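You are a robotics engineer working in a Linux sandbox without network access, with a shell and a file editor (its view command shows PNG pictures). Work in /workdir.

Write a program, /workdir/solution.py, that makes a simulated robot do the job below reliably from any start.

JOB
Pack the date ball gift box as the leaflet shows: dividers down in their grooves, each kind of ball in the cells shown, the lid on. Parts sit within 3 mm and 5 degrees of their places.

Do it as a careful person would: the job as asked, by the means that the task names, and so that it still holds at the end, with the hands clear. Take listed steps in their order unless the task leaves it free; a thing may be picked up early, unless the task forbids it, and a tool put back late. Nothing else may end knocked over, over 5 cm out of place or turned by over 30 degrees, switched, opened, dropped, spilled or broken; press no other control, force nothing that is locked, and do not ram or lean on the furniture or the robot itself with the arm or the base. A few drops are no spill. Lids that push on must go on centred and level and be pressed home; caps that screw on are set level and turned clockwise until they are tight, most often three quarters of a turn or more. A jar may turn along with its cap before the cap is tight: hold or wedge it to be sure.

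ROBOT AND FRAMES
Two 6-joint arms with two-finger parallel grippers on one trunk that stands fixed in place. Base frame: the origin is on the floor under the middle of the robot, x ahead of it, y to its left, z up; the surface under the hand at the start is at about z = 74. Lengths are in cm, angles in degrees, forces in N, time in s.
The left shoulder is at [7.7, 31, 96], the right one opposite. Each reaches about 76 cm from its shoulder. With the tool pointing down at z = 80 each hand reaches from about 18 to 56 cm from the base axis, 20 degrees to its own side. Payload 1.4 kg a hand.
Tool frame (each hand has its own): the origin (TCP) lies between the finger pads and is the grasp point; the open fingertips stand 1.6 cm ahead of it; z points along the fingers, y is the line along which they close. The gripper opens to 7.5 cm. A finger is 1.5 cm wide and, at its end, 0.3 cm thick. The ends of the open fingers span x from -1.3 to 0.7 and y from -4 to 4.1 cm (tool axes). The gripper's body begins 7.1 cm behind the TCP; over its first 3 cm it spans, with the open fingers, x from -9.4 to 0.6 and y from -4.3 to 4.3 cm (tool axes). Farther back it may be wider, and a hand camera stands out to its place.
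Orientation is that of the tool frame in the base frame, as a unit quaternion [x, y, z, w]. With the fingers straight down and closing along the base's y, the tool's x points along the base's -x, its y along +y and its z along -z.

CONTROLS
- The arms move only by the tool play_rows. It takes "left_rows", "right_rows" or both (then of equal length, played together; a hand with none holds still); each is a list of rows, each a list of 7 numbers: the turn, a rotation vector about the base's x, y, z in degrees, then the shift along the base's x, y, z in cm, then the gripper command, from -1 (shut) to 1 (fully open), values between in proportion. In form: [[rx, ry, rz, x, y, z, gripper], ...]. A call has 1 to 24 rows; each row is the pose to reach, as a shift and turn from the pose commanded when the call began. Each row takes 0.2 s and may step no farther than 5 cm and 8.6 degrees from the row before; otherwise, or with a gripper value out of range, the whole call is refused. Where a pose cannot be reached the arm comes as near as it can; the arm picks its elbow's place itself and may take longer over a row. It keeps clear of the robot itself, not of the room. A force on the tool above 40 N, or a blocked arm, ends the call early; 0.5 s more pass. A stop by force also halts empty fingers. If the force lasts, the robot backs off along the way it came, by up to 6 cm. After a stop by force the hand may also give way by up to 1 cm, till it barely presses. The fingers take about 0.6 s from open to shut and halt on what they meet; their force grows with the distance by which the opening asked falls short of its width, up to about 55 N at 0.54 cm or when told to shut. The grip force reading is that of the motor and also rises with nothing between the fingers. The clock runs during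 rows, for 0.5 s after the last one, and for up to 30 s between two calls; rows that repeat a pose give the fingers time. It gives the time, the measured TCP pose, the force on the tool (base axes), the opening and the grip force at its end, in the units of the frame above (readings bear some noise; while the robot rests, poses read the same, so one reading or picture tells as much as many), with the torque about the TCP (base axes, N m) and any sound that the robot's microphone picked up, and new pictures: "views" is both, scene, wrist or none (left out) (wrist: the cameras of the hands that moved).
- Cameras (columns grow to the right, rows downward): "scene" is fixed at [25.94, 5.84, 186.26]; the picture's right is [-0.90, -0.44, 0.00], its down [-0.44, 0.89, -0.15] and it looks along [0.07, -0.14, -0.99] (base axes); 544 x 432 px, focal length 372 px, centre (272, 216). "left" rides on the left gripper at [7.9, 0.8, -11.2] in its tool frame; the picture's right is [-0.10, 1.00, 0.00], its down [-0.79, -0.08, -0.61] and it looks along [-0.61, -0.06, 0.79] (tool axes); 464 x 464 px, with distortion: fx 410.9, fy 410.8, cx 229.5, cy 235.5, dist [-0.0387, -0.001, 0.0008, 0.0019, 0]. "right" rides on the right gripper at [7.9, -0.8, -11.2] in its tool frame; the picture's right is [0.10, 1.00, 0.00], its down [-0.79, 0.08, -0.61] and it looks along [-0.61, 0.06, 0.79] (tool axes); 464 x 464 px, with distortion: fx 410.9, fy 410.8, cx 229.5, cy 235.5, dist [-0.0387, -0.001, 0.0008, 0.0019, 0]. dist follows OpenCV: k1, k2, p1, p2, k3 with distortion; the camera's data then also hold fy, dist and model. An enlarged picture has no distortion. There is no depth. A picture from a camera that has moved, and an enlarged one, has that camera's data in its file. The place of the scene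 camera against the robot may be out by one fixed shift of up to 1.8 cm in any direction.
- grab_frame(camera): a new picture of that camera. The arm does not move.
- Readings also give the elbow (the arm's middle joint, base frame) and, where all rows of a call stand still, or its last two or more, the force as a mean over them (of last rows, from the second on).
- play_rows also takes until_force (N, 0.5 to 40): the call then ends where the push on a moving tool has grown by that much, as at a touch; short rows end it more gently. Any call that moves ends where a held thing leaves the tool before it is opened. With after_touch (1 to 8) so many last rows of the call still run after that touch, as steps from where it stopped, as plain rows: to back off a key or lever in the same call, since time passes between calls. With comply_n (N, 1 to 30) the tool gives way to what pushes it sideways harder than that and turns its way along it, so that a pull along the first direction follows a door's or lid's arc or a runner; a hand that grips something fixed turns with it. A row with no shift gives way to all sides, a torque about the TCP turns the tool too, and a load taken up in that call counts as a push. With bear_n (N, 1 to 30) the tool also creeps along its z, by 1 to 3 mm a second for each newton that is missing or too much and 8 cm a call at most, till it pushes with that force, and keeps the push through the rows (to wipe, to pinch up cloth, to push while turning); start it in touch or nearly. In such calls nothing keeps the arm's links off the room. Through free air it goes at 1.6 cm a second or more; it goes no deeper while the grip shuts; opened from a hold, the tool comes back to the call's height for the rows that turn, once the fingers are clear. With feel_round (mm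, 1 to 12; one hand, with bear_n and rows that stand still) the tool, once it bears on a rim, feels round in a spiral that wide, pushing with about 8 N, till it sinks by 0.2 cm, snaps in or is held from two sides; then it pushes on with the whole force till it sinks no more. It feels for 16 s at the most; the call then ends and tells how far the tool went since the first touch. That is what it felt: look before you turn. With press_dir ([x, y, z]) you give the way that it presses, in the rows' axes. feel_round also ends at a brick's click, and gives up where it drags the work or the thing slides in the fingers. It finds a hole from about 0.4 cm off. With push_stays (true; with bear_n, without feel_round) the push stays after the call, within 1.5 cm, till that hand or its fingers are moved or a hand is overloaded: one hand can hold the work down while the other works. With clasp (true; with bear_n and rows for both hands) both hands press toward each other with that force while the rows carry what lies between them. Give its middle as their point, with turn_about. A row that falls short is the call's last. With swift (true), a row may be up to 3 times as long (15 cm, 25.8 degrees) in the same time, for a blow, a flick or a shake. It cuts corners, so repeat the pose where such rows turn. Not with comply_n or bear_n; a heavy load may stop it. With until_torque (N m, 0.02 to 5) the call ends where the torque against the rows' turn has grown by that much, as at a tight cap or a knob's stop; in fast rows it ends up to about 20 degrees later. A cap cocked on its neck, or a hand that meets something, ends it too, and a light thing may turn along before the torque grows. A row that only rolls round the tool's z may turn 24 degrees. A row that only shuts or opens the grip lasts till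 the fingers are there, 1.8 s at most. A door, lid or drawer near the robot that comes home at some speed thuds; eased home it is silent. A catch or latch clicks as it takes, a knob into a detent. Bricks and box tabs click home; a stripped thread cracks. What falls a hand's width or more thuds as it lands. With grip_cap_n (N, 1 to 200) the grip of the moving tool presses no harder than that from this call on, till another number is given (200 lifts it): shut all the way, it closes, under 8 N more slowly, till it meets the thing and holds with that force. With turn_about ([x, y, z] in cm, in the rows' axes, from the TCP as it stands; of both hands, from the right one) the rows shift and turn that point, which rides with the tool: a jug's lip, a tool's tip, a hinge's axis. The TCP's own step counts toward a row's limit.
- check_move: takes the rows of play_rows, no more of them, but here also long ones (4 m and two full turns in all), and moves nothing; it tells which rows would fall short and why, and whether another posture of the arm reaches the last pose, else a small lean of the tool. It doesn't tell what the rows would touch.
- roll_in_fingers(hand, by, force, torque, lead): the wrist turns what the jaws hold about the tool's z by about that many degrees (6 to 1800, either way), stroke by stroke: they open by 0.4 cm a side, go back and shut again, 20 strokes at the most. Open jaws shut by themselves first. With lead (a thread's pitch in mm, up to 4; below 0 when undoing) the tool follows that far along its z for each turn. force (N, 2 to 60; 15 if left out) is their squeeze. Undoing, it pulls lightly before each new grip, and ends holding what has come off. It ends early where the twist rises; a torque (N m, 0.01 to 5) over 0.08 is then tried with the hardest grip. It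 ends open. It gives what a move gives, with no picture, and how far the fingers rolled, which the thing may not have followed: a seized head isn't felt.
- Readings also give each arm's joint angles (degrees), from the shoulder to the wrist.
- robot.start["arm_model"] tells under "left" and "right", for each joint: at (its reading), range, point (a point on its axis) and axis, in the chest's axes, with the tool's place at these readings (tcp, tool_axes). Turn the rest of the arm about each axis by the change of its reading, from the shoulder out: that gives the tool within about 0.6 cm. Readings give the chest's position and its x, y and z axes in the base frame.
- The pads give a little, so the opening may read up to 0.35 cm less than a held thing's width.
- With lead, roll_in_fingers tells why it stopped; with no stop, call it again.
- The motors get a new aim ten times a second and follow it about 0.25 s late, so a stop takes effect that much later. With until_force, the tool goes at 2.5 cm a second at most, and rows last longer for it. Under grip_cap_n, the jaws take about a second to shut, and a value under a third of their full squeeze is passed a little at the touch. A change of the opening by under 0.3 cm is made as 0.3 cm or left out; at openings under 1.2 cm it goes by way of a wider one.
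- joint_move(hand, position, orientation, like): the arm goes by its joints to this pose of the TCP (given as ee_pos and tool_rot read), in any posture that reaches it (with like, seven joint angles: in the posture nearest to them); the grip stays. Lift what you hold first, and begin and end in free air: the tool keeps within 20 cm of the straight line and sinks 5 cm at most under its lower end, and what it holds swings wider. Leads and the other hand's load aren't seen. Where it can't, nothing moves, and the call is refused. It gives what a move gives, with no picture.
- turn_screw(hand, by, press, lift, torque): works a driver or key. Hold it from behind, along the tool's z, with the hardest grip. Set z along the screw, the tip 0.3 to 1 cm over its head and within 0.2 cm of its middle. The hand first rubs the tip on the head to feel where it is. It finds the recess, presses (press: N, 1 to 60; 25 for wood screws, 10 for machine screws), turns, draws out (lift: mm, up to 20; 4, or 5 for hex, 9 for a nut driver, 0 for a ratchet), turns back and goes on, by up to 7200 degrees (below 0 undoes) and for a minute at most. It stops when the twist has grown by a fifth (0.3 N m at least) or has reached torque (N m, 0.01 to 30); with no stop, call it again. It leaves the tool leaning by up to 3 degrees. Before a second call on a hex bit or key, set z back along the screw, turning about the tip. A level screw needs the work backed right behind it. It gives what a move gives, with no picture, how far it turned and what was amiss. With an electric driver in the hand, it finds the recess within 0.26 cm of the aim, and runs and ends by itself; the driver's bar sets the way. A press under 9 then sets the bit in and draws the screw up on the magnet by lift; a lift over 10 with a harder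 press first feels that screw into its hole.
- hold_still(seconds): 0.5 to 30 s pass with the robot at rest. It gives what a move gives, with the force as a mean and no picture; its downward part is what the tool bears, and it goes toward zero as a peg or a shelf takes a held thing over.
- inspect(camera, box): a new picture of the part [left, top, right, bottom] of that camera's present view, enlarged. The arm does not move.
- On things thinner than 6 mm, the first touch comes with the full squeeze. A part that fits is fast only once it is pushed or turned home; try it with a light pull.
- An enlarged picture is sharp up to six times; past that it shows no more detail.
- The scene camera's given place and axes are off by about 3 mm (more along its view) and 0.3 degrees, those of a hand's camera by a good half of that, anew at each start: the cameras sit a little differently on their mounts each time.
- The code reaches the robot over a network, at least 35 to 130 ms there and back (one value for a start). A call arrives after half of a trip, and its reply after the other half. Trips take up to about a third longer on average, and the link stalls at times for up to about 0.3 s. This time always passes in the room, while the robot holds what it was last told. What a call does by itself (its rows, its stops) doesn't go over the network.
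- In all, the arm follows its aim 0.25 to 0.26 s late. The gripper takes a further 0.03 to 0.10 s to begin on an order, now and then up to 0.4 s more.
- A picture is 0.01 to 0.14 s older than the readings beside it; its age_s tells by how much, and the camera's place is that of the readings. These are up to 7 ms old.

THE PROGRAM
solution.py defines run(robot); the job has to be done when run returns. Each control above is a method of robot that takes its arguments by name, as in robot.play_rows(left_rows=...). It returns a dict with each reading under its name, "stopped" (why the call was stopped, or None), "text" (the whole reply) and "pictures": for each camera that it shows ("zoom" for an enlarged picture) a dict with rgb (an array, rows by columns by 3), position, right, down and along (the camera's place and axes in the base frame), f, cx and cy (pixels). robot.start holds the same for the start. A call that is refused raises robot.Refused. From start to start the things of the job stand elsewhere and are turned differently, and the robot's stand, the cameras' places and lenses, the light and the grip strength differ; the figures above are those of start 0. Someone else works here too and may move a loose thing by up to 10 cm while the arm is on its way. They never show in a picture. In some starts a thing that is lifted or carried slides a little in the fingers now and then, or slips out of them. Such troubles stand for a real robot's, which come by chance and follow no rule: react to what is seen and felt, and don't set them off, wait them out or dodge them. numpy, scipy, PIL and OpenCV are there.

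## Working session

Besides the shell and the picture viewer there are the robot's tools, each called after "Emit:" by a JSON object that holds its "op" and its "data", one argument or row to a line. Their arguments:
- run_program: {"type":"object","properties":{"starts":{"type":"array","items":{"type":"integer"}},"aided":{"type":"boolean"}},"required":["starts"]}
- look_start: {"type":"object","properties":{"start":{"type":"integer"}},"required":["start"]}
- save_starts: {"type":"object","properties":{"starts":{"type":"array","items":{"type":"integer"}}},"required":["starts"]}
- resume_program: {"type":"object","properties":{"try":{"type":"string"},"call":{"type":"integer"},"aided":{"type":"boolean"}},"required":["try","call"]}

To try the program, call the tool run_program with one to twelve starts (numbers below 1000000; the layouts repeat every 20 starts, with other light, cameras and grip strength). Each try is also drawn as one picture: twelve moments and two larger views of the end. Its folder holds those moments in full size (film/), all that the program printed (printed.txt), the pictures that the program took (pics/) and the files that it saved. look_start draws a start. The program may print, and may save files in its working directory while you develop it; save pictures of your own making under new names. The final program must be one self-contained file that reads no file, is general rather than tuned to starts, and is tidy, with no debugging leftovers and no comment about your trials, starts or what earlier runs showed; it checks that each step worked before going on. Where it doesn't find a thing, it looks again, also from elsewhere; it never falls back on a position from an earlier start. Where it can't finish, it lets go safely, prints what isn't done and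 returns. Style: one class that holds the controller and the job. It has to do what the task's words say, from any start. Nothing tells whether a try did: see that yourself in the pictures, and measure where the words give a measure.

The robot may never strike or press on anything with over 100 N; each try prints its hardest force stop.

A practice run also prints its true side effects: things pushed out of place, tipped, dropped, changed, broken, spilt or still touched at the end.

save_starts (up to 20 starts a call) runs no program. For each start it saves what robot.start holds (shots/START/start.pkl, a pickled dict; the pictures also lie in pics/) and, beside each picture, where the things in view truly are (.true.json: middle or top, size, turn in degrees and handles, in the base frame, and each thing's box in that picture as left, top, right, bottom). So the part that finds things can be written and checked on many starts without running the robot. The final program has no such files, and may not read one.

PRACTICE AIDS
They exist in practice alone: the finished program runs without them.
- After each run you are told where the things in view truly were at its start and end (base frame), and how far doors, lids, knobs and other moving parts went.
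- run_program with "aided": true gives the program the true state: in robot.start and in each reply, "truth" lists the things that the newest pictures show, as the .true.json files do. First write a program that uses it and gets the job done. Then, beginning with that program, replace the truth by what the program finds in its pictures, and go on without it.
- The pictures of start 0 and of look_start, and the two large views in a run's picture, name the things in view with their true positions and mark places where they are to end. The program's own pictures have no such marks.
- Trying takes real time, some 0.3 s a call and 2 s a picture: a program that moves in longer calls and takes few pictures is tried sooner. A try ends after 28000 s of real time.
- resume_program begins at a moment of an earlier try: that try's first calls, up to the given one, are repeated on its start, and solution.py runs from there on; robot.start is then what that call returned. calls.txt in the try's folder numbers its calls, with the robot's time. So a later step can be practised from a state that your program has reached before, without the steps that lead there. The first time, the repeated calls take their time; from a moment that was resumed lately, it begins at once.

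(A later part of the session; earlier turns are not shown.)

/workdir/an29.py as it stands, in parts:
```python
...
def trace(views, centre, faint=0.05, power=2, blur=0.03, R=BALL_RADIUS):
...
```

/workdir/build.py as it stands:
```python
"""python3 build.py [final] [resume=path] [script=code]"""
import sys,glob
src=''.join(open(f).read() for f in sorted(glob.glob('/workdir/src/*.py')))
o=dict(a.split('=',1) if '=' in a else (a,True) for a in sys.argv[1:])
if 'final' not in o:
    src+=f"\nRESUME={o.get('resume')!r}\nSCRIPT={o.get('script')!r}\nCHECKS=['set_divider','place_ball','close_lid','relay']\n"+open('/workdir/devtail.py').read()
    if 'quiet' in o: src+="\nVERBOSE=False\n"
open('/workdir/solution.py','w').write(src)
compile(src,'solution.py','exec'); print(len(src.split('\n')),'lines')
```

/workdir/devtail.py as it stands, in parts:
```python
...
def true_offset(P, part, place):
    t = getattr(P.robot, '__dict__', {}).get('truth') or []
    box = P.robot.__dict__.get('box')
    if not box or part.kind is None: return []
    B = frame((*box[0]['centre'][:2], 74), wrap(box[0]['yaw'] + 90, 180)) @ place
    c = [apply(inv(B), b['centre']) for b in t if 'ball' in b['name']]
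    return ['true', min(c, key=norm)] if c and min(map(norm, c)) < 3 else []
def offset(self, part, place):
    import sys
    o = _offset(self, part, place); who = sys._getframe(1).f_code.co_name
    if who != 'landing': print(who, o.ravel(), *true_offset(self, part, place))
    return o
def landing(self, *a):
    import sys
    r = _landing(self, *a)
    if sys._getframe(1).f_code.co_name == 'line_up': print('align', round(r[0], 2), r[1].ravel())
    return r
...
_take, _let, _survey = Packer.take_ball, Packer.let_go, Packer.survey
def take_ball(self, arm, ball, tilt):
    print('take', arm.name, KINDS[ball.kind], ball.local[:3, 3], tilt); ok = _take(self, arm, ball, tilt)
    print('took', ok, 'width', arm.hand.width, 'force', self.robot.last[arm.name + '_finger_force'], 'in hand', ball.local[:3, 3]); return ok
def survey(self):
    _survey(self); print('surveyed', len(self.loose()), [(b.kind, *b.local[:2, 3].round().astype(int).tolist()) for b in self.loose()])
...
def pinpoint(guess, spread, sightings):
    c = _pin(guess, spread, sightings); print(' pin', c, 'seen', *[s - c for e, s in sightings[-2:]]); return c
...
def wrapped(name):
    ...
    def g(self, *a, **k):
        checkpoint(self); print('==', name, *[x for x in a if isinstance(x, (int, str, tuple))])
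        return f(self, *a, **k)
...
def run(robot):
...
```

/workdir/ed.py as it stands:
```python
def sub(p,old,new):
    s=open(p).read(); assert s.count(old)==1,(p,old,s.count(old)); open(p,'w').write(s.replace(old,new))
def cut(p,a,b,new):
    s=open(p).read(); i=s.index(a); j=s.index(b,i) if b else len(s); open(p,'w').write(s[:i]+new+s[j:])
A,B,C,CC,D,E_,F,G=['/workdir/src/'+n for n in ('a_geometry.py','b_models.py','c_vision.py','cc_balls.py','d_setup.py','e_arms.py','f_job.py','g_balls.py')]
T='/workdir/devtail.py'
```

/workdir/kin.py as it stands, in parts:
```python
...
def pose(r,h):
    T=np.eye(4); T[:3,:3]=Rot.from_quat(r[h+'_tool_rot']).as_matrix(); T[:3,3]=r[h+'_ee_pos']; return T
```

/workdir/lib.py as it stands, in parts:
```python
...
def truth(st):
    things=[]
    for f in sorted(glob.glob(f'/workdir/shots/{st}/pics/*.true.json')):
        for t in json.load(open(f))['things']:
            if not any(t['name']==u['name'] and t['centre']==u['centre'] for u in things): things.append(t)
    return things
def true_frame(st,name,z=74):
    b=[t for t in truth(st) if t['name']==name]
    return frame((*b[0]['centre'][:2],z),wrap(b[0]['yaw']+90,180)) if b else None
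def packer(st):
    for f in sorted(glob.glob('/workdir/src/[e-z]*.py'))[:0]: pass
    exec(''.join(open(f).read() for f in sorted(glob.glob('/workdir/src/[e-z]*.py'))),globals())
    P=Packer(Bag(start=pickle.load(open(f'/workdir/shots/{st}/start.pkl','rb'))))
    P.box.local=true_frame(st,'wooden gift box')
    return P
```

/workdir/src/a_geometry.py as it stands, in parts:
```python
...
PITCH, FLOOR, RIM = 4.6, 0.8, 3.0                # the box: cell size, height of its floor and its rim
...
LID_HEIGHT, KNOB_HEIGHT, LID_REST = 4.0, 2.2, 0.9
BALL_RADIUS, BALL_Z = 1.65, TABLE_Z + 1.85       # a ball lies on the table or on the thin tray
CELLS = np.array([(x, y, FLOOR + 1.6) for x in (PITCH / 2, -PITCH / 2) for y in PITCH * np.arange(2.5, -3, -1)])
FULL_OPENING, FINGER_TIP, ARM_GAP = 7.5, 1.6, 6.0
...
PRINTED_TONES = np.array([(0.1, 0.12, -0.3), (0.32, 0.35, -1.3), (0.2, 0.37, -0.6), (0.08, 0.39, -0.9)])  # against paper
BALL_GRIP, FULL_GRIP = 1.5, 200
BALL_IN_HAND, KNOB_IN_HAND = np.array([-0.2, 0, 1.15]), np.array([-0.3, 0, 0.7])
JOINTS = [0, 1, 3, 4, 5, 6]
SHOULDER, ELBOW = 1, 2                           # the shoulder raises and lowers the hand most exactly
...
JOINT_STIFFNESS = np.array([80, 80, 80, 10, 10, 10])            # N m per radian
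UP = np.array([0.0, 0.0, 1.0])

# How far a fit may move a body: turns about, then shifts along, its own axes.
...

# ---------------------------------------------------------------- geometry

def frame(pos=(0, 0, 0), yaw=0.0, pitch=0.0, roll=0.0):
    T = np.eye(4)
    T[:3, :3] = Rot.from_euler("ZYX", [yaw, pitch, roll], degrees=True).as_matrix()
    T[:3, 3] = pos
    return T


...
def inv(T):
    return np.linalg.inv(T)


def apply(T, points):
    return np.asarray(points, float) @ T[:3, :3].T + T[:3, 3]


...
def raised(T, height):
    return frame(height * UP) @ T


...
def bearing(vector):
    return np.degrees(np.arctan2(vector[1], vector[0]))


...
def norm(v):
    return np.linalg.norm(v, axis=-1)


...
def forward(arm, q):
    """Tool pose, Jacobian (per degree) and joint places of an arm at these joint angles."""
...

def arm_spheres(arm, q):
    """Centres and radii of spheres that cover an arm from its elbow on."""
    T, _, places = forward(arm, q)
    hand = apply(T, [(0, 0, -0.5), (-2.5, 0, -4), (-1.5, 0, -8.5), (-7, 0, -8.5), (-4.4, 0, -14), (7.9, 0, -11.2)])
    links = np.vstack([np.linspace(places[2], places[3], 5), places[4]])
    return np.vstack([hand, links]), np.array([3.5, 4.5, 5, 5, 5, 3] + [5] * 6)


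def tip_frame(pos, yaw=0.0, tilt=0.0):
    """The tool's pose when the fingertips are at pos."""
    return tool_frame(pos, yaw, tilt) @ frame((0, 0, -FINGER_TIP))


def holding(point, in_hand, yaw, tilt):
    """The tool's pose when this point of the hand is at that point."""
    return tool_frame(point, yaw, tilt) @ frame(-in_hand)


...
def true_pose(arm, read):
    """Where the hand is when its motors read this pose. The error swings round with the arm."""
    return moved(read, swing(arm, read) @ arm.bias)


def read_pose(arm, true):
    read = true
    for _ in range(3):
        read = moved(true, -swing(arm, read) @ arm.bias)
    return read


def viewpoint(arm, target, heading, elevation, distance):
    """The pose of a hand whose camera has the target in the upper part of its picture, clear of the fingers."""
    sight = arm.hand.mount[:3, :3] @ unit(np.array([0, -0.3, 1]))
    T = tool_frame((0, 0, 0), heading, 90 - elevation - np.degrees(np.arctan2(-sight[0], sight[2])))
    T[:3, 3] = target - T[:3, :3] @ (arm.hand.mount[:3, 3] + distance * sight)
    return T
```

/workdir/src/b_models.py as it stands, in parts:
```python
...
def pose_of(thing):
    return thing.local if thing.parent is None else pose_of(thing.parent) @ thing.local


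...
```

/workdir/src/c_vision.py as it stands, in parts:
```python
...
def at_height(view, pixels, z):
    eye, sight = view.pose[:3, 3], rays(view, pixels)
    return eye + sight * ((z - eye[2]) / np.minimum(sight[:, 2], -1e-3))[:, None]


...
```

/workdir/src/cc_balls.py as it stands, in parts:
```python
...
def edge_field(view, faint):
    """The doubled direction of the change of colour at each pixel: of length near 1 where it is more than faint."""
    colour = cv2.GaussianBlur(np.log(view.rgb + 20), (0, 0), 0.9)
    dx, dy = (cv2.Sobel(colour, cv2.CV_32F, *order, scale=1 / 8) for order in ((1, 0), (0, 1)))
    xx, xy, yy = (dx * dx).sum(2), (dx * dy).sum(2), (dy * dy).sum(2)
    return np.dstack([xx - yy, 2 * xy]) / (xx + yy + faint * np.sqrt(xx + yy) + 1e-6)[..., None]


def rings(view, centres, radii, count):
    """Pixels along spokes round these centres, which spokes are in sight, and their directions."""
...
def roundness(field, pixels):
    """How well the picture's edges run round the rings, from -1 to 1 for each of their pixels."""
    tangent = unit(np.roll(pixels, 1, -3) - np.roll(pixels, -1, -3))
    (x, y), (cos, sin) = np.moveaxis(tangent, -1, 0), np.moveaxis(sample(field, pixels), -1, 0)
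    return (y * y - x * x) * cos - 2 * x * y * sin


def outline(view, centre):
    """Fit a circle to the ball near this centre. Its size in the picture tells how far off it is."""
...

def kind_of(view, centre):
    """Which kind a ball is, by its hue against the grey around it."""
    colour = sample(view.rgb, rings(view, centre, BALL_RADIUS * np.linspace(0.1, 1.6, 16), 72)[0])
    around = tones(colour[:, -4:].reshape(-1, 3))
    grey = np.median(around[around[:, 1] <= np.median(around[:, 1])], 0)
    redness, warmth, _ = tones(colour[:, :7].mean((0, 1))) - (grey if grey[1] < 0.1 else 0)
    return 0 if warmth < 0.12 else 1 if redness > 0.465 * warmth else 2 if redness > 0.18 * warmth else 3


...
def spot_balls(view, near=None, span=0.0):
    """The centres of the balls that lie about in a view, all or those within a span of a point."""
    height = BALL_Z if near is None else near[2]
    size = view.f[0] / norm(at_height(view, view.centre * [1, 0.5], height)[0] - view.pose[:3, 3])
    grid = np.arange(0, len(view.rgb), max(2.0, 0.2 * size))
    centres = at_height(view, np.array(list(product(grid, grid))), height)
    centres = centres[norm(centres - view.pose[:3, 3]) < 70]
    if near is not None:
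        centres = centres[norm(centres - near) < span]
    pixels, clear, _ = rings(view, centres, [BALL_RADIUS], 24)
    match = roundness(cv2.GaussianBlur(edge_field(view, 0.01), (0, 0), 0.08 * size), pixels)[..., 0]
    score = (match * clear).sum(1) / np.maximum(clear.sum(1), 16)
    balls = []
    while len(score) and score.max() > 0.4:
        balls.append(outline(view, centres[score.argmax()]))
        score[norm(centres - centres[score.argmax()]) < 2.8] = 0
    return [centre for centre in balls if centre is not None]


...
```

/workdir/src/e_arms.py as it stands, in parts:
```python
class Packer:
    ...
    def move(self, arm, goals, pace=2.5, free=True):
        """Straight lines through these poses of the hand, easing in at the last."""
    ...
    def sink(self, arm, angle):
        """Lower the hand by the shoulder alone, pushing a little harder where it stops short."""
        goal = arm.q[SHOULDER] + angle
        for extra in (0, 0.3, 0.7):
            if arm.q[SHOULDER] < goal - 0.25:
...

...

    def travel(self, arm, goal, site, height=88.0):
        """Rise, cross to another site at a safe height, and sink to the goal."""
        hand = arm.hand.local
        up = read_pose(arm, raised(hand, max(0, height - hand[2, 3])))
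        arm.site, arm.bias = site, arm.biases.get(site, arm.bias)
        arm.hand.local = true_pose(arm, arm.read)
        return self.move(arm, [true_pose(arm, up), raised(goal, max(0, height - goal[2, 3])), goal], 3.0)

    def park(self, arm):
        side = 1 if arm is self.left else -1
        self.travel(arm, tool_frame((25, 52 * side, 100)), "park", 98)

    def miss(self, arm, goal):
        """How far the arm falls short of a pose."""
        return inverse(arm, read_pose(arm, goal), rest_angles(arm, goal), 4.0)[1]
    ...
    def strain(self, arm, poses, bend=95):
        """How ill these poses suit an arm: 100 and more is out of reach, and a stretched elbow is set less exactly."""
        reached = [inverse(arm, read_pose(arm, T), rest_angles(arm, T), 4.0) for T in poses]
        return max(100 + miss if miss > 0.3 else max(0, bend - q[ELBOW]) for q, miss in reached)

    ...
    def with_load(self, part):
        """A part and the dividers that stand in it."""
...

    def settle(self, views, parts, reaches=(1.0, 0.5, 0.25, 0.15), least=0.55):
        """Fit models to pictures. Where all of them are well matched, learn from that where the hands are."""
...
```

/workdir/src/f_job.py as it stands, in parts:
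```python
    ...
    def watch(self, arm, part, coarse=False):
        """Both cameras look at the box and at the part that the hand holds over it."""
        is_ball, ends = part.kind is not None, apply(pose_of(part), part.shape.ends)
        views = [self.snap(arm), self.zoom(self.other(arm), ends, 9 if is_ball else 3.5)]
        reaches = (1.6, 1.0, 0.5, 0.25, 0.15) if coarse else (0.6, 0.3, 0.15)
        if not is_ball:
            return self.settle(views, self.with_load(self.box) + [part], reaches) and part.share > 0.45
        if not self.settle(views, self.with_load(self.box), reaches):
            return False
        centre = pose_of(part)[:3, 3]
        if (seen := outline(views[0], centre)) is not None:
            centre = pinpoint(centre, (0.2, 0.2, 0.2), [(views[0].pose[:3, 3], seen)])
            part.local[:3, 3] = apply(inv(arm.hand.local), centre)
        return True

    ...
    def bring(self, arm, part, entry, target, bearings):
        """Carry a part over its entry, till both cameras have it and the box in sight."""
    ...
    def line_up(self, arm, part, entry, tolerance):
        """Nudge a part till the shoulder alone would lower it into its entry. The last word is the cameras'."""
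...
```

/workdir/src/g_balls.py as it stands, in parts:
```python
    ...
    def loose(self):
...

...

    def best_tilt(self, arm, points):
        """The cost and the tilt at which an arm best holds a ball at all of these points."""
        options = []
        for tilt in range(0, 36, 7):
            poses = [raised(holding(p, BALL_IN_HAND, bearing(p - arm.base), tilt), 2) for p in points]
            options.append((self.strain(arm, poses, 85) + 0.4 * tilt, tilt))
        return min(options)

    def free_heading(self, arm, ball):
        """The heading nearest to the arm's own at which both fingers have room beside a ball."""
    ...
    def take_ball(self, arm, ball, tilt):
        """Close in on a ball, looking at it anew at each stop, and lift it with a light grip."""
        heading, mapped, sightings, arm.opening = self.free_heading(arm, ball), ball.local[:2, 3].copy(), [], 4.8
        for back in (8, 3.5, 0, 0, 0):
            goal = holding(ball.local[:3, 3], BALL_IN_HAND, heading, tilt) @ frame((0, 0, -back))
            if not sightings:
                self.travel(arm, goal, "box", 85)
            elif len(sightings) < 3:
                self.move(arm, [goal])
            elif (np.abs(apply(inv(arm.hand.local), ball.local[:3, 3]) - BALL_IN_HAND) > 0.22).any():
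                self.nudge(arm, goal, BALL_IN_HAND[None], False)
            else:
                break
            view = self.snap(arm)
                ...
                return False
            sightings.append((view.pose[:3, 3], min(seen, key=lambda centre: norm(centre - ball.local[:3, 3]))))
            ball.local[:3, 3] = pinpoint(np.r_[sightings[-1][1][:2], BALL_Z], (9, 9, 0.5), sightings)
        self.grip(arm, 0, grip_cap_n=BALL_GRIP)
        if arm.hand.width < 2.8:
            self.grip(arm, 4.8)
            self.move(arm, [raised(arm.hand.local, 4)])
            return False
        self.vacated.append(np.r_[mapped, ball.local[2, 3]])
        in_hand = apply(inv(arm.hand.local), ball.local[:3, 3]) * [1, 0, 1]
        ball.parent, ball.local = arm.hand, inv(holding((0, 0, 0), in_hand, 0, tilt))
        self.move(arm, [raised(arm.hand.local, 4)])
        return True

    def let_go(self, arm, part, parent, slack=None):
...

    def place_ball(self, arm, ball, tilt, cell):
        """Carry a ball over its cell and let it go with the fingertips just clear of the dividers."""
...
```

View /workdir/v/m.png

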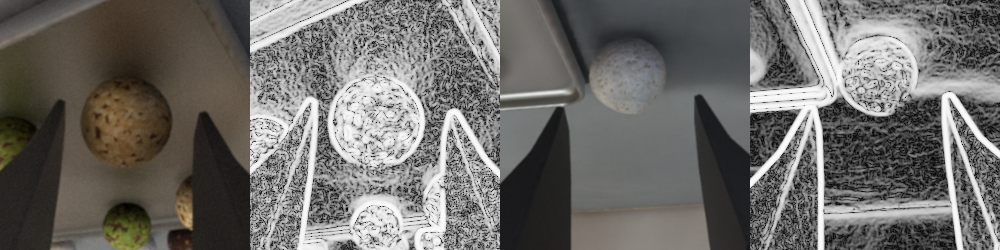

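```bash
cd /workdir && python3 - <<'E'
from ed import *
sub(A,'BALL_RADIUS, BALL_Z = 1.65,','BALL_RADIUS, BALL_Z = 1.66,')
sub(A,'np.array([-0.2, 0, 1.15])','np.array([-0.2, 0, 1.05])')
cut(A,'def arm_spheres','def tip_frame','''def arm_spheres(arm, q):
    """Centres and radii of spheres that cover an arm from its elbow on."""
    T, _, places = forward(arm, q)
    links = np.vstack([np.linspace(places[2], places[3], 5), places[4]])
    return np.vstack([apply(T, HAND_SPHERES[:, :3]), links]), np.r_[HAND_SPHERES[:, 3], [5] * 6]


def body_gap(arm, T):
    """The room that a hand at this pose has from the robot's mounting plate, trunk and shoulder."""
    centres = apply(T, HAND_SPHERES[:, :3])
    x, y, z = apply(inv(arm.chest), centres).T
    gaps = [norm(np.maximum(np.c_[x, np.abs(y), z] - corner, 0)) for corner in ((17.3, 99, -11.7), (17.3, 10, -6))]
    return (np.array(gaps + [norm((centres - arm.base)[:, :2]) - 6.5]) - HAND_SPHERES[:, 3]).min() - 1.7


''')
sub(A,'''UP = np.array([0.0, 0.0, 1.0])
''','''HAND_SPHERES = np.array([(0, 0, -0.5, 3.5), (-2.5, 0, -4, 4.5), (-1.5, 0, -8.5, 5), (-7, 0, -8.5, 5),
                         (-4.4, 0, -14, 5), (7.9, 0, -11.2, 3)])
UP = np.array([0.0, 0.0, 1.0])
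''')
sub(CC,'''    height = BALL_Z if near is None else near[2]
    size = view.f[0] / norm(at_height(view, view.centre * [1, 0.5], height)[0] - view.pose[:3, 3])
    grid = np.arange(0, len(view.rgb), max(2.0, 0.2 * size))
    centres = at_height(view, np.array(list(product(grid, grid))), height)
''','''    middle = at_height(view, view.centre * [1, 0.5], BALL_Z)[0] if near is None else near
    size = view.f[0] / norm(middle - view.pose[:3, 3])
    grid = np.arange(0, len(view.rgb), max(2.0, 0.2 * size))
    centres = at_height(view, np.array(list(product(grid, grid))), middle[2])
''')
sub(CC,'score.max() > 0.4:','score.max() > (0.4 if near is None else 0.25):')
sub(CC,'def kind_of(','''def trace(views, centre, reach):
    """The place, within reach of this centre, where a ball suits the edges of all views best; and how well in each."""
    grid = np.array(list(product(np.linspace(-1, 1, 11), repeat=3)))
    fields = [cv2.GaussianBlur(edge_field(view, 0.05), (0, 0), 0.03 * view.f[0] / norm(centre - view.pose[:3, 3]))
              for view in views]
    for share in (1, 0.3):
        centres = centre + share * grid * reach
        match = [roundness(field, rings(view, centres, [BALL_RADIUS], 60)[0]) for view, field in zip(views, fields)]
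        match = (np.maximum(match, 0) ** 2).mean((2, 3))
        best = match.sum(0).argmax()
        centre = centres[best]
    return centre, match[:, best]


def kind_of(''')
sub(F,'''        centre = pose_of(part)[:3, 3]
        if (seen := outline(views[0], centre)) is not None:
            centre = pinpoint(centre, (0.2, 0.2, 0.2), [(views[0].pose[:3, 3], seen)])
            part.local[:3, 3] = apply(inv(arm.hand.local), centre)
''','''        centre, match = trace(views, ends[0] if False else pose_of(part)[:3, 3], 0.8 if coarse else 0.4)
        if match[0] > 0.15:
            part.local[:3, 3] = apply(inv(pose_of(part.parent)), centre)
'''.replace('ends[0] if False else ',''))
sub(F,'''        if not is_ball:
            return self.settle(views, self.with_load(self.box) + [part], reaches) and part.share > 0.45
''','''        if not is_ball:
            return self.settle(views, self.with_load(self.box) + [part], reaches) and part.share > 0.45
''')
sub(F,'''            part.local[:3, 3] = apply(inv(pose_of(part.parent)), centre)
        return True
''','''            part.local[:3, 3] = apply(inv(pose_of(part.parent)), centre)
        part.share = match[0]
        return True
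''')
cut(E_,'    def travel(','    def park(','''    def travel(self, arm, goal, site, height=88.0):
        """Rise, cross to another site at a safe height, and sink to the goal. If the trunk is in the way, go out first."""
        arm.site, arm.bias = site, arm.biases.get(site, arm.bias)
        for outward in (0, 5):
            arm.hand.local = true_pose(arm, arm.read)
            start = frame((outward, 0, 0)) @ arm.hand.local
            way = [start] * bool(outward) + [raised(T, max(0, height - T[2, 3])) for T in (start, goal)]
            if self.move(arm, way + [goal], 3.0):
                return True
            if body_gap(arm, arm.read) > 0:
                break
        return False

''')
sub(E_,'''        return max(100 + miss if miss > 0.3 else max(0, bend - q[ELBOW]) for q, miss in reached)''',
'''        misses = [max(miss - 0.3, -body_gap(arm, read_pose(arm, T))) for T, (_, miss) in zip(poses, reached)]
        return 100 + max(misses) if max(misses) > 0 else max(0, bend - min(q[ELBOW] for q, _ in reached))''')
cut(G,'    def best_tilt(','    def take_ball(','''    def grasp_on(self, arm, centre, tilt):
        """The grasp on a ball at the heading nearest to the arm's own that leaves room for the fingers and the hand."""
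        others = [b.local[:3, 3] for b in self.loose() if norm(b.local[:3, 3] - centre) > 1]
        options = []
        for turn_by in range(-90, 91, 15):
            grasp = holding(centre, BALL_IN_HAND, bearing(centre - arm.base) + turn_by, tilt)
            fingers = apply(grasp, BALL_IN_HAND + [(0, 2.6, 0), (0, -2.6, 0)])
            gaps = [norm(fingers - other).min() - BALL_RADIUS for other in others] + list(map(self.room_at, fingers))
            options.append((abs(turn_by) - 100 * min(1, 1 + body_gap(arm, read_pose(arm, grasp)), *gaps), grasp))
        return min(options, key=lambda option: option[0])[1]

    def costs(self, arm, point, loose):
        """What each tilt costs an arm that holds a ball at this point, on the table or over the box."""
        grasps = [self.grasp_on(arm, point, tilt) if loose else holding(point, BALL_IN_HAND, bearing(point - arm.base), tilt)
                  for tilt in BALL_TILTS]
        return np.array([self.strain(arm, [grasp, raised(grasp, 3)], 85) for grasp in grasps]) + 0.4 * np.abs(BALL_TILTS)

''')
sub(A,'BALL_GRIP, FULL_GRIP = 1.5, 200','BALL_GRIP, FULL_GRIP, BALL_TILTS = 1.5, 200, np.arange(-14, 36, 7)')
sub(G,'''        heading, mapped, sightings, arm.opening = self.free_heading(arm, ball), ball.local[:2, 3].copy(), [], 4.8
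        for back in (8, 3.5, 0, 0, 0):
            goal = holding(ball.local[:3, 3], BALL_IN_HAND, heading, tilt) @ frame((0, 0, -back))
''','''        mapped, sightings, arm.opening = ball.local[:3, 3].copy(), [], 4.8
        grasp = self.grasp_on(arm, mapped, tilt)
        for back in (8, 3.5, 0, 0, 0):
            goal = frame(ball.local[:3, 3] - mapped) @ grasp @ frame((0, 0, -back))
''')
sub(G,'np.r_[mapped, ball.local[2, 3]]','np.r_[mapped[:2], ball.local[2, 3]]')
cut(G,'        for _ in range(3):\n            if not self.bring(arm, ball','    # ------','''        for _ in range(3):
            if not self.bring(arm, ball, entry, entry[:3, 3], bearings):
                raise RuntimeError("a ball was lost on the way")
            entry[2, 3] = RIM + 0.2 - apply(inv(ball.local), [(0.55, 0, FINGER_TIP), (-0.8, 0, FINGER_TIP)])[:, 2].min()
            if self.line_up(arm, ball, entry, np.array([0.1, 0.1, 1])):
                break
        else:
            raise RuntimeError("a ball could not be brought over its cell")
        self.sink(arm, self.landing(arm, ball, entry)[0])
        self.watch(arm, ball)  #DEV
        self.offset(ball, entry)  #DEV
        self.let_go(arm, ball, self.box)
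        ball.local = frame(CELLS[cell])
        self.watch(arm, ball, True)
        print("rests", ball.share, ball.local[:3, 3] - CELLS[cell], *true_offset(self, ball, frame(CELLS[cell])))  #DEV
        return True

    def relay(self, kind):
        """The left hand lays a ball on a vacated spot that the right hand reaches."""
        arm = self.left
        spots = [p for p in self.vacated if all(norm(p - ball.local[:3, 3]) > 4.5 for ball in self.loose())]
        spot = min(spots, key=lambda p: self.costs(self.right, p, True).min())
        there, balls = self.costs(arm, spot, True), [ball for ball in self.loose() if ball.kind == kind]
        costs = np.array([there + self.costs(arm, ball.local[:3, 3], True) for ball in balls])
        ball, tilt = balls[costs.min(1).argmin()], BALL_TILTS[costs.min(0).argmin()]
        self.park(self.right)
        if not self.take_ball(arm, ball, tilt):
            return self.survey()
        goal = self.grasp_on(arm, spot + 0.15 * UP, tilt) @ frame(BALL_IN_HAND - ball.local[:3, 3])
        self.travel(arm, raised(goal, 1.5), "box", goal[2, 3] + 5.5)
        self.move(arm, [goal], free=False)
        self.let_go(arm, ball, None)

    def fill_row(self, cells):
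        while cells:
            options = []
            for arm in self.arms:
                there = {cell: self.costs(arm, apply(self.box.local, CELLS[cell] + UP), False) for cell in cells}
                for ball in self.loose():
                    if fitting := [cell for cell in cells if self.key[cell] == ball.kind]:
                        here = self.costs(arm, ball.local[:3, 3], True)
                        options += [(cost, arm, ball, tilt, cell) for cell in fitting
                                    for cost, tilt in zip(np.maximum(here, there[cell]), BALL_TILTS)]
            cost, arm, ball, tilt, cell = min(options, key=lambda o: o[0] + 0.3 * norm(o[2].local[:3, 3] - self.right.base))
            if cost > 45:
                self.relay(self.key[cell])
            elif self.place_ball(arm, ball, tilt, cell):
                cells.remove(cell)
            else:
                self.survey()

''')
sub(T,"if isinstance(x, (int, str, tuple))]","if isinstance(x, (int, str, tuple, np.integer))]")
E
python3 build.py; python3 - <<'E'
from lib import *
for st in (11,16):
    P=packer(st)
    t=time.time()
    for p in ((25.6,19.3,76),(21,30,75.6),(40,25,76),(55,40,75.6)):
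        print(p,P.costs(P.left,np.array(p),True).round(),[round(bearing(P.grasp_on(P.left,np.array(p),tl)[:3,1])-90) for tl in BALL_TILTS])
    print(time.time()-t); break
E
```

```text
1468 lines
(25.6, 19.3, 76) [  6.   3. 100.   3.   6.   8. 111.  14.] [-29, -29, -44, -74, -74, -74, -74, -89]
(21, 30, 75.6) [107. 104. 102. 106. 109. 111. 114. 117.] [0, -30, 45, -30, -90, -90, -90, -90]
(40, 25, 76) [10.  3.  0.  3.  6.  8. 11. 14.] [-8, -8, -8, -8, -8, -8, -8, -8]
(55, 40, 75.6) [123. 114. 104.  43.  26.  15.  11.  14.] [12, 12, 12, 12, 12, 12, 12, 12]
0.3727545738220215
```

```bash
cd /workdir && python3 - <<'E'
from ed import *
cut(E_,'        misses = [max(miss - 0.3','    # -------','''        cramped = max(0, -min(body_gap(arm, read_pose(arm, T)) for T in poses))
        return max(100 + miss if miss > 0.3 else max(0, bend - q[ELBOW]) for q, miss in reached) + 12 * cramped

''')
sub(G,'''            options.append((abs(turn_by) - 100 * min(1, 1 + body_gap(arm, read_pose(arm, grasp)), *gaps), grasp))
''','''            cramped = max(0, -min(body_gap(arm, read_pose(arm, raised(grasp, height))) for height in (0, 3)))
            options.append((abs(turn_by) - 100 * min(1, *gaps) + 40 * cramped, grasp))
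''')
E
python3 build.py; python3 - <<'E'
from lib import *
P=packer(11)
for p in ((25.6,19.3,76),(21,30,75.6),(23,35,75.6),(23,15,75.6)):
    print(p,P.costs(P.left,np.array(p),True).round(),[round(bearing(P.grasp_on(P.left,np.array(p),tl)[:3,1])-90) for tl in BALL_TILTS])
for st in range(20):
    b=np.array([t['centre'] for s in (st,900+st) for t in truth(s) if 'ball' in t['name']]); B=true_frame(st,'wooden gift box'); r=norm(b[:,:2]-(6,30))
    print(st,B[:2,3],round(r.min()),round(r.max()),b[:,0].min(),end=' | ')
E
```

```text
1469 lines
(25.6, 19.3, 76) [ 6.  3.  1.  6.  6.  8. 12. 17.] [-29, -29, -44, -59, -74, -74, -74, -74]
(21, 30, 75.6) [ 22.  21.  27.  38.  51.  44.  47. 153.] [0, -30, -30, -30, -30, -90, -90, -90]
(23, 35, 75.6) [  6.   6.  14.  14.  17.  19.  22. 118.] [16, 16, 1, 76, -269, -269, -269, -254]
(23, 15, 75.6) [ 6.  5. 14. 16. 18. 22. 18. 18.] [-41, -41, -41, -71, -86, -86, -101, -101]
0 [ 42.3 -14.3] 31 54 35.6 | 1 [32.6 -3.3] 18 38 23.0 | 2 [38.   0.7] 24 45 28.7 | 3 [43.1 -8.7] 30 49 35.6 | 4 [41.4 -9.7] 28 52 33.3 | 5 [39.7 -4.9] 25 47 30.6 | 6 [40.5  5.2] 25 50 30.3 | 7 [37.7  1.3] 25 49 28.6 | 8 [32.2 -3.3] 20 41 25.6 | 9 [34.  -9.5] 18 41 23.8 | 10 [ 32.2 -11.1] 18 41 23.6 | 11 [34.4 -5.8] 19 48 25.1 | 12 [33.1 -8.7] 19 41 25.3 | 13 [42.1 -1.3] 29 51 34.5 | 14 [37.6  0.5] 25 46 28.0 | 15 [ 34.6 -10.8] 18 39 23.5 | 16 [ 45.9 -14.5] 27 49 32.7 | 17 [ 39.2 -11.5] 25 47 30.6 | 18 [ 36.7 -14.6] 19 41 23.9 | 19 [31.5  6.9] 20 42 25.6 | 
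```

Emit:
{"op": "run_program", "data": {
  "starts": [11,6,9,3],
  "aided": true
}}

```text
start 11: the program ran to its end; ended at 1729 s after 1170 calls; force stops 1, the hardest at 40 N; side effects: none; picture: runs/026_start11/film.png
truly, at the start (base frame, cm): wooden gift box middle [34.4, -5.8, 75.5], turned -92.0 degrees; long divider middle [40.5, -27.3, 76.3], turned -9.0 degrees; short divider middle [40.0, -30.3, 76.3], turned -9.0 degrees; short divider middle [39.5, -33.4, 76.3], turned -9.0 degrees; short divider middle [39.0, -36.4, 76.3], turned -9.0 degrees; short divider middle [38.5, -39.5, 76.3], turned -9.0 degrees; short divider middle [38.0, -42.6, 76.3], turned -9.0 degrees; coconut ball middle [53.6, 36.8, 75.6], turned -179.0 degrees; plain date ball middle [36.6, 25.1, 76.0], turned -99.0 degrees; pistachio ball middle [32.1, 32.3, 76.0], turned 40.0 degrees; coconut ball middle [37.9, 30.8, 76.0], turned -89.0 degrees; plain date ball middle [43.9, 25.2, 76.0], turned 88.0 degrees; sesame ball middle [25.1, 30.8, 76.0], turned 134.0 degrees; pistachio ball middle [31.1, 25.3, 76.0], turned 81.0 degrees; coconut ball middle [40.0, 39.7, 75.6], turned -29.0 degrees; plain date ball middle [44.3, 19.2, 76.0], turned -83.0 degrees
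truly, at the end (base frame, cm): wooden gift box middle [33.2, -6.1, 75.5], turned -94.0 degrees; long divider middle [33.2, -6.1, 75.9], turned 86.0 degrees; short divider middle [32.6, -15.3, 75.9], turned -4.0 degrees; short divider middle [32.9, -10.7, 75.9], turned -4.0 degrees; short divider middle [33.2, -6.1, 75.9], turned -4.0 degrees; short divider middle [33.5, -1.5, 75.9], turned -4.0 degrees; short divider middle [33.8, 3.1, 75.9], turned -4.0 degrees; coconut ball middle [30.4, -3.0, 76.5], turned 114.0 degrees; plain date ball middle [34.8, -17.7, 76.4], turned -153.0 degrees; sesame ball middle [30.9, 5.7, 76.5], turned 175.0 degrees; pistachio ball middle [30.2, -17.2, 76.4], turned -63.0 degrees; coconut ball middle [35.7, 5.9, 76.5], turned -138.0 degrees; plain date ball middle [30.7, -8.3, 76.4], turned 34.0 degrees; sesame ball middle [30.4, -12.8, 76.4], turned -12.0 degrees; pistachio ball middle [31.3, 0.9, 76.4], turned 36.0 degrees; coconut ball middle [35.1, -12.8, 76.4], turned -106.0 degrees
cpu 101 calls 1170

start 6: the program ran to its end; ended at 951 s after 664 calls; force stops 0; side effects: gift lid is still touched; picture: runs/026_start6/film.png
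truly, at the start (base frame, cm): wooden gift box middle [40.5, 5.2, 75.5], turned -96.0 degrees; long divider middle [40.5, -17.0, 76.3], turned 1.0 degrees; short divider middle [40.6, -20.1, 76.3], turned 1.0 degrees; short divider middle [40.6, -23.2, 76.3], turned 1.0 degrees; short divider middle [40.7, -26.3, 76.3], turned 1.0 degrees; short divider middle [40.8, -29.4, 76.3], turned 1.0 degrees; short divider middle [40.8, -32.5, 76.3], turned 1.0 degrees; coconut ball middle [43.2, 41.3, 76.0], turned 96.0 degrees; plain date ball middle [52.0, 48.8, 75.6], turned -106.0 degrees; sesame ball middle [34.3, 42.1, 76.0], turned -69.0 degrees; coconut ball middle [43.4, 35.6, 76.0], turned -127.0 degrees; plain date ball middle [51.1, 36.0, 76.0], turned 83.0 degrees; sesame ball middle [30.6, 35.4, 76.0], turned 110.0 degrees; pistachio ball middle [37.6, 33.7, 76.0], turned 79.0 degrees; coconut ball middle [43.3, 29.4, 76.0], turned -8.0 degrees; plain date ball middle [49.5, 42.9, 76.0], turned -91.0 degrees
truly, at the end (base frame, cm): wooden gift box middle [39.5, 4.3, 75.5], turned -97.0 degrees; long divider middle [39.5, 4.3, 75.9], turned 83.0 degrees; short divider middle [38.4, -4.9, 75.9], turned -7.0 degrees; short divider middle [38.9, -0.3, 75.9], turned -7.0 degrees; short divider middle [39.5, 4.3, 75.9], turned -7.0 degrees; short divider middle [40.1, 8.8, 75.9], turned -7.0 degrees; short divider middle [40.6, 13.4, 75.9], turned -7.0 degrees; coconut ball middle [36.9, 7.4, 76.5], turned 44.0 degrees; plain date ball middle [36.8, 2.3, 76.4], turned -168.0 degrees; sesame ball middle [36.5, -2.4, 76.4], turned -139.0 degrees; pistachio ball middle [38.6, 11.0, 76.5], turned -159.0 degrees; coconut ball middle [41.0, -3.0, 76.4], turned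 -178.0 degrees; plain date ball middle [42.6, 10.8, 76.4], turned 51.0 degrees; pistachio ball middle [41.1, 2.3, 76.5], turned 34.0 degrees; coconut ball middle [43.2, 15.5, 76.4], turned -26.0 degrees; plain date ball middle [40.3, -7.3, 76.4], turned -153.0 degrees
FAILED RuntimeError('the lid did not go over the rim')
cpu 84 calls 664

start 9: the program ran to its end; ended at 694 s after 478 calls; force stops 0; side effects: none; picture: runs/026_start9/film.png
truly, at the start (base frame, cm): wooden gift box middle [34.0, -9.5, 75.5], turned -99.0 degrees; long divider middle [33.9, -32.5, 76.3], turned -7.0 degrees; short divider middle [33.5, -35.6, 76.3], turned -7.0 degrees; short divider middle [33.1, -38.7, 76.3], turned -7.0 degrees; short divider middle [32.8, -41.7, 76.3], turned -7.0 degrees; short divider middle [32.4, -44.8, 76.3], turned -7.0 degrees; short divider middle [32.1, -47.9, 76.3], turned -7.0 degrees; coconut ball middle [35.7, 34.4, 75.6], turned -103.0 degrees; plain date ball middle [46.8, 28.1, 76.0], turned -19.0 degrees; sesame ball middle [23.8, 29.8, 76.0], turned 19.0 degrees; pistachio ball middle [29.5, 26.7, 76.0], turned 139.0 degrees; coconut ball middle [36.1, 27.0, 76.0], turned 102.0 degrees; plain date ball middle [43.9, 20.2, 76.0], turned 87.0 degrees; sesame ball middle [25.6, 20.4, 76.0], turned 110.0 degrees; pistachio ball middle [32.3, 20.7, 76.0], turned -67.0 degrees; coconut ball middle [38.4, 20.2, 76.0], turned 12.0 degrees
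truly, at the end (base frame, cm): wooden gift box middle [33.9, -9.7, 75.5], turned -100.0 degrees; long divider middle [33.8, -9.7, 75.9], turned 80.0 degrees; short divider middle [32.3, -18.8, 75.9], turned -10.0 degrees; short divider middle [33.2, -38.1, 76.3], turned -7.0 degrees; short divider middle [32.8, -41.1, 76.3], turned -7.0 degrees; short divider middle [32.4, -44.5, 76.3], turned -7.0 degrees; short divider middle [32.1, -47.3, 76.3], turned -7.0 degrees; plain date ball middle [46.8, 28.1, 76.0], turned -19.0 degrees; sesame ball middle [23.8, 29.8, 76.0], turned 19.0 degrees; plain date ball middle [43.9, 20.2, 76.0], turned 87.0 degrees; sesame ball middle [25.6, 20.4, 76.0], turned 110.0 degrees; sesame ball middle [25.6, 14.3, 76.0], turned 91.0 degrees; pistachio ball middle [31.8, 14.6, 76.0], turned 27.0 degrees; window lid middle [51.3, -10.1, 78.1], turned -90.0 degrees; lid board middle [51.3, -10.1, 74.5], turned -90.0 degrees; steel tray middle [35.0, 20.5, 74.6], turned -90.0 degrees
FAILED RuntimeError('the rack was not found')
cpu 26 calls 478

start 3: the program ran to its end; ended at 1663 s after 1112 calls; force stops 0; side effects: none; picture: runs/026_start3/film.png
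truly, at the start (base frame, cm): wooden gift box middle [43.1, -8.7, 75.5], turned -93.0 degrees; long divider middle [40.8, -32.7, 76.3], turned 8.0 degrees; short divider middle [41.2, -35.8, 76.3], turned 8.0 degrees; short divider middle [41.6, -38.8, 76.3], turned 8.0 degrees; short divider middle [42.1, -41.9, 76.3], turned 8.0 degrees; short divider middle [42.5, -45.0, 76.3], turned 8.0 degrees; short divider middle [42.9, -48.1, 76.3], turned 8.0 degrees; coconut ball middle [48.2, 26.3, 76.0], turned 96.0 degrees; plain date ball middle [55.3, 27.5, 76.0], turned 76.0 degrees; sesame ball middle [35.6, 26.6, 76.0], turned -72.0 degrees; pistachio ball middle [52.2, 14.7, 76.0], turned 150.0 degrees; coconut ball middle [42.1, 34.1, 75.6], turned 12.0 degrees; plain date ball middle [43.2, 27.8, 76.0], turned -93.0 degrees; sesame ball middle [35.6, 20.4, 76.0], turned 110.0 degrees; pistachio ball middle [52.8, 33.9, 75.6], turned -124.0 degrees; coconut ball middle [36.0, 34.3, 75.6], turned 107.0 degrees
truly, at the end (base frame, cm): wooden gift box middle [42.6, -9.0, 75.5], turned -94.0 degrees; long divider middle [42.6, -9.0, 75.9], turned 86.0 degrees; short divider middle [42.0, -18.2, 75.9], turned -4.0 degrees; short divider middle [42.3, -13.6, 75.9], turned -4.0 degrees; short divider middle [42.6, -9.1, 75.9], turned -4.0 degrees; short divider middle [42.9, -4.4, 75.9], turned -4.0 degrees; short divider middle [43.2, 0.1, 75.9], turned -4.0 degrees; coconut ball middle [45.5, 2.3, 76.4], turned 66.0 degrees; plain date ball middle [40.2, -11.3, 76.4], turned 27.0 degrees; sesame ball middle [39.6, -15.8, 76.4], turned -121.0 degrees; pistachio ball middle [40.7, -1.9, 76.4], turned 124.0 degrees; coconut ball middle [41.0, -6.1, 76.5],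 turned -46.0 degrees; plain date ball middle [44.2, -20.7, 76.4], turned -161.0 degrees; sesame ball middle [40.8, 2.6, 76.4], turned 88.0 degrees; pistachio ball middle [39.5, -20.5, 76.4], turned 173.0 degrees; coconut ball middle [44.3, -16.1, 76.4], turned 48.0 degrees
cpu 114 calls 1112
```

```bash
cd /workdir; cat > summ.py <<'E'
"""python3 summ.py run[_start] ... : a few lines per try"""
import sys,re,glob,numpy as np
for a in sys.argv[1:]:
  r,*st=a.split('_')
  for d in sorted(glob.glob(f'/workdir/runs/{int(r):03d}_start{st[0] if st else "*"}')):
    try: t=open(d+'/dev.txt').read()
    except Exception: continue
    M=re.findall(r'== checkpoint (\d+)\n== (\S+) ?(.*)',t); Bd=re.split(r'== checkpoint \d+\n',t)[1:]
    end=max(map(int,re.findall(r' c(\d+) ',t) or [0])); out=[]
    for k,(m,body) in enumerate(zip(M,Bd)):
        L=body.split('\n'); c=lambda p: sum(l.startswith(p) for l in L)
        n=(int(M[k+1][0]) if k+1<len(M) else end)-int(m[0])
        b=[int(l.split()[1]) for l in L if l.startswith('bear')]
        s=f"{m[0]}:{ {'set_divider':'D','place_ball':'B','close_lid':'LID','relay':'R'}.get(m[1],m[1])}{m[2].split()[-1] if m[2] else ''}"
        arm=[l.split()[1][0] for l in L if l.startswith('take ')]
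        if m[1]=='place_ball' and arm: s+=arm[0]+m[2].split()[0]
        s+=f'({n}'+(f' p{c("enter")}' if c('enter')>1 else '')+(f' {max(b)}N' if b else '')+(f' !{c(" !!")}' if c(' !!') else '')+(' miss' if c('took False') else '')
        for l in L:
            if l.startswith('rests'):
                v=[np.array(x.split(),float) for x in re.findall(r'\[([^\]]*)\]',l)]; s+=' '+'/'.join(f'{np.hypot(*x[:2]):.2f}' for x in v)
        out.append(s+')')
    print(d.split('/')[-1],' '.join(out))
    if 'Traceback' in t: print('  ',t.strip().split('\n')[-1])
E
python3 summ.py 26
```

```text
026_start11 15:D0(82 p2 2N) 97:D1(50 5N) 147:D2(103 p5 8N) 250:D3(38 5N) 288:D4(37 5N) 325:D5(93 p6 8N) 418:B1l7(38 0.05) 456:B0l0(28 !1 0.83/0.77) 484:B3l21(32 0.17) 516:B2l14(27 0.16) 543:B4l28(40 0.37/0.31) 583:B5l35(40 0.08/0.10) 623:B7l0(44 !1 0.05/0.12) 667:B6l0(27 0.21/0.20) 694:B9l14(26 0.11/0.09) 720:B8l14(26 0.84/0.85) 746:B10l21(32 0.09/0.15) 778:B11l28(30 0.22/0.23) 808:LID(362 p7 8N)
026_start3 15:D0(41 2N) 56:D1(39 8N) 95:D2(70 p2 5N) 165:D3(264 p12 8N) 429:D4(50 5N) 479:D5(55 8N) 534:B0l21(25 0.17/0.30) 559:B2l35(30 0.11) 589:B1l28(27 0.07) 616:B3l35(23 0.12) 639:B4l35(19 !4 miss) 658:B4l35(33 !1 0.17/0.13) 691:R1(16) 707:B5r35(38 0.08/0.13) 745:B6l14(24 0.21/0.30) 769:B7l21(24 0.10/0.10) 793:B8l28(28 0.75/0.69) 821:B9l35(28 0.11/0.17) 849:B10l35(21 !4 miss) 870:B10l35(21 !4 miss) 891:B10l35(21 !4 miss) 912:B10l35(22 !4 miss) 934:B10l35(22 !4 miss) 956:B10l35(21 !4 miss) 977:B10l35(46 !3 0.21/0.24) 1023:B11l35(38 0.16/0.19) 1061:LID(51 8N)
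026_start6 14:D0(43 2N) 57:D1(34 2N) 91:D2(49 p2 2N) 140:D3(32 2N) 172:D4(33 2N) 205:D5(39 2N) 244:B0l7(28 0.06/0.07) 272:B2l14(23 0.00) 295:B3l21(24 0.67/0.78) 319:B1l14(31 0.05/0.04) 350:B4l21(31 0.16/0.09) 381:B5l28(27 0.16/0.10) 408:B6l0(29 !1 0.92/1.01) 437:B7l0(29 0.61/0.69) 466:B8l7(23 0.74/0.81) 489:B10l14(26 0.17/0.18) 515:B11l21(27 0.10) 542:B9l28(30 0.21/0.14) 572:LID(92)
   RuntimeError: the lid did not go over the rim
026_start9 15:D0(52 2N) 67:D1(397 p12 8N) 464:D2(14 !4)
   RuntimeError: the rack was not found
```

```bash
cd /workdir && sed -n '/checkpoint 165/,/checkpoint 429/p' runs/026_start3/dev.txt | grep -v -E '^  [lr] c' | cut -c1-125 | sed 's/  */ /g' | awk '/^align/{a=$0;n++;next} {if(a){print n"x "a; a="";n=0} print}' | sed -n 10,62p
```

```text
 fit091 c176 0.1s box:160/0.80 sho:12/0.75 l=0.80[-0.12 -0.06 -0.23 -0.04 -1.3 0.05]
 fit092 c176 0.1s box:164/0.78 sho:12/0.41 l=0.75[-0.06 -0.06 0.14 -0.14 1.99 0.05]
 fit093 c176 0.0s box:169/0.84 sho:13/0.81 l=0.82[ 0. -0.01 -0. -0.01 0. 0. ]
 fit094 c178 0.2s box:368/0.84 sho:30/1.00 r=0.87[-0.14 0. 0.1 0.04 -0.19 -0. ] l=0.86[-0. 0.05 -0.03 0.02 0.05 
3x align 0.59 [-0.03 -0.02 0.08 -0.03 -0.01 -0.08]
 fit095 c184 0.1s box:341/0.86 sho:45/1.00 r=0.90[-0.01 0.02 0.1 -0.05 0.08 0.01] l=0.87[ 0.01 0.02 0.01 0.01 -0.01 
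2x align 0.8 [-0.02 -0. 0.08 -0.02 -0.03 -0.08]
 fit096 c188 0.1s box:338/0.86 sho:45/1.00 r=0.91[ 0.13 0.15 0.16 -0.09 0.12 -0.04] l=0.87[-0.01 0. -0. 0.02 -0.02 -
3x align 0.8 [ 0.02 0.08 0.06 0.02 0.07 -0.06]
 fit097 c194 0.1s box:344/0.86 sho:42/1.00 r=0.90[ 0.02 -0.05 -0.06 0.01 0. 0.03] l=0.87[-0.02 -0. 0.01 -0.01 0.01 -
1x align 0.81 [ 0.04 0.07 0.06 0.04 0.03 -0.06]
 fit098 c199 0.1s box:329/0.85 sho:46/1.00 r=0.91[ 0.03 -0.06 -0.12 0.08 -0.06 0.08] l=0.86[ 0.01 0.01 0.01 -0.02 0.01 
enter [0.13 0.15 0.25 0.13 0.07 0.11]
 fit099 c202 0.1s box:336/0.85 sho:45/1.00 r=0.91[-0.11 0.15 0.07 -0.07 0. -0.16] l=0.87[ 0. -0. 0.01 0.02 -0. 
2x align 0.47 [ 0. 0.06 0.1 0. 0.06 -0.1 ]
 fit100 c206 0.1s box:338/0.86 sho:45/0.98 r=0.90[ 0.05 -0.08 -0.08 0.04 -0.01 0.09] l=0.87[-0.01 -0. -0. -0.01 0.01 -
1x align 0.53 [ 0.04 0.02 0.1 0.04 0. -0.1 ]
 fit101 c211 0.1s box:333/0.86 sho:45/0.98 r=0.92[ 0.01 -0.08 0.09 -0. 0.04 0.07] l=0.86[ 0. -0.02 -0. -0.01 -0. 
enter [0.14 0.08 0.33 0.14 0.07 0.12]
 fit102 c214 0.1s box:337/0.85 sho:42/0.98 r=0.90[-0.06 0.15 -0.06 -0.03 -0.06 -0.16] l=0.86[0.01 0.02 0.01 0.01 0.01 0.01]
2x align 0.53 [ 0.05 0.02 0.13 0.04 -0.01 -0.13]
 fit103 c218 0.1s box:328/0.84 sho:40/0.98 r=0.90[ 0.06 -0.1 -0.04 0.04 -0. 0.1 ] l=0.85[ 0.01 0. 0.01 -0.01 -0. 
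1x align 0.65 [ 0.04 -0.02 0.13 0.04 -0.03 -0.13]
 fit104 c223 0.1s box:331/0.86 sho:45/0.98 r=0.92[ 0.02 -0.06 0.01 0.01 0.05 0.08] l=0.86[ 0.01 0.01 -0.01 0. 0.01 
enter [0.18 0.06 0.35 0.17 0.05 0.12]
 fit105 c226 0.1s box:340/0.87 sho:46/1.00 r=0.91[-0.06 0.16 0.05 -0.05 -0.01 -0.15] l=0.88[-0.01 -0.01 -0. 0.02 -0.01 -
4x align 0.6 [ 0.03 -0.05 0.16 0.02 -0.04 -0.16]
 fit106 c234 0.1s box:331/0.84 sho:41/0.98 r=0.91[-0.01 -0.11 -0.15 0.08 -0.1 0.07] l=0.85[ 0.01 0. 0.02 -0.02 0.02 
2x align 0.74 [-0.01 0.05 0.15 -0.01 0.02 -0.15]
 fit107 c238 0.1s box:330/0.84 sho:42/1.00 r=0.91[ 0.01 0.02 -0.03 0.01 -0.01 -0.02] l=0.85[0. 0. 0. 0. 0.01 0. ]
1x align 0.7 [ 0.01 -0.01 0.16 0. -0.05 -0.16]
 fit108 c243 0.1s box:331/0.85 sho:46/1.00 r=0.91[ 0. -0.09 0.05 -0.01 0.01 0.1 ] l=0.85[-0.01 -0.01 -0.01 -0.01 0. 
enter [0.14 0.09 0.39 0.13 0.06 0.12]
 fit109 c246 0.1s box:331/0.85 sho:45/0.98 r=0.91[ 0.01 0.17 -0.03 -0.02 -0.01 -0.15] l=0.86[ 0.01 0.02 0.01 0.02 -0. 
5x align 0.77 [ 0.02 -0.01 0.16 0.01 -0.03 -0.16]
 fit110 c256 0.1s box:326/0.83 sho:42/1.00 r=0.91[-0. -0.09 0.1 -0.01 0.05 0.02] l=0.84[ 0. 0. -0. 0. -0. 
1x align 0.77 [-0.02 0. 0.17 -0.03 0.01 -0.17]
 fit111 c261 0.1s box:331/0.85 sho:44/0.96 r=0.92[ 0.04 -0.08 -0.08 0.02 0. 0.13] l=0.85[-0.01 -0.03 0.01 -0.01 0.01 -
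enter [0.1 0.09 0.42 0.1 0.09 0.12]
 fit112 c264 0.1s box:330/0.85 sho:46/1.00 r=0.93[-0.09 0.12 0.06 -0.07 0.01 -0.13] l=0.86[-0.01 0.02 -0.01 0.02 0. -
8x align 0.92 [-0. -0.04 0.15 -0.01 -0.09 -0.15]
 fit113 c280 0.1s box:328/0.84 sho:41/1.00 r=0.90[-0.06 -0.07 -0.09 0.05 -0.02 0. ] l=0.85[ 0. -0. 0.02 -0.01 0.01 -
3x align 0.82 [ 0.01 -0.02 0.16 0. -0.08 -0.16]
 fit114 c286 0.1s box:330/0.84 sho:42/1.00 r=0.91[-0.04 0.06 0. -0.01 -0.04 -0.01] l=0.85[ 0.01 -0.01 0.01 -0. -0. 
1x align 0.79 [ 0.02 -0.06 0.17 0.02 -0.12 -0.17]
 fit115 c291 0.1s box:323/0.84 sho:44/0.96 r=0.92[ 0.17 -0.11 0.06 0.01 0.11 0.16] l=0.84[-0.01 0.02 -0.01 0. -0.01 
enter [ 0.14 0.03 0.42 0.14 -0.03 0.12]
 fit116 c294 0.1s box:329/0.85 sho:45/1.00 r=0.92[-0.05 0.17 -0.03 -0.02 -0.06 -0.18] l=0.86[ 0. -0.03 0.01 -0. 0.01 -
5x align 0.85 [ 0.03 0.02 0.18 0.03 0.02 -0.18]
 fit117 c304 0.1s box:334/0.85 sho:41/0.98 r=0.92[ 0.02 -0.09 0. 0.03 -0.01 0.1 ] l=0.85[-0.01 0.01 0. -0. 0.01 -
1x align 0.92 [ 0.05 -0.03 0.18 0.05 -0.04 -0.18]
 fit118 c309 0.1s box:323/0.84 sho:44/0.98 r=0.91[ 0.01 -0.06 -0.09 0.01 -0.02 0.06] l=0.85[ 0.01 -0.01 0. -0.01 0.01 
enter [0.16 0.05 0.46 0.15 0.03 0.12]
```

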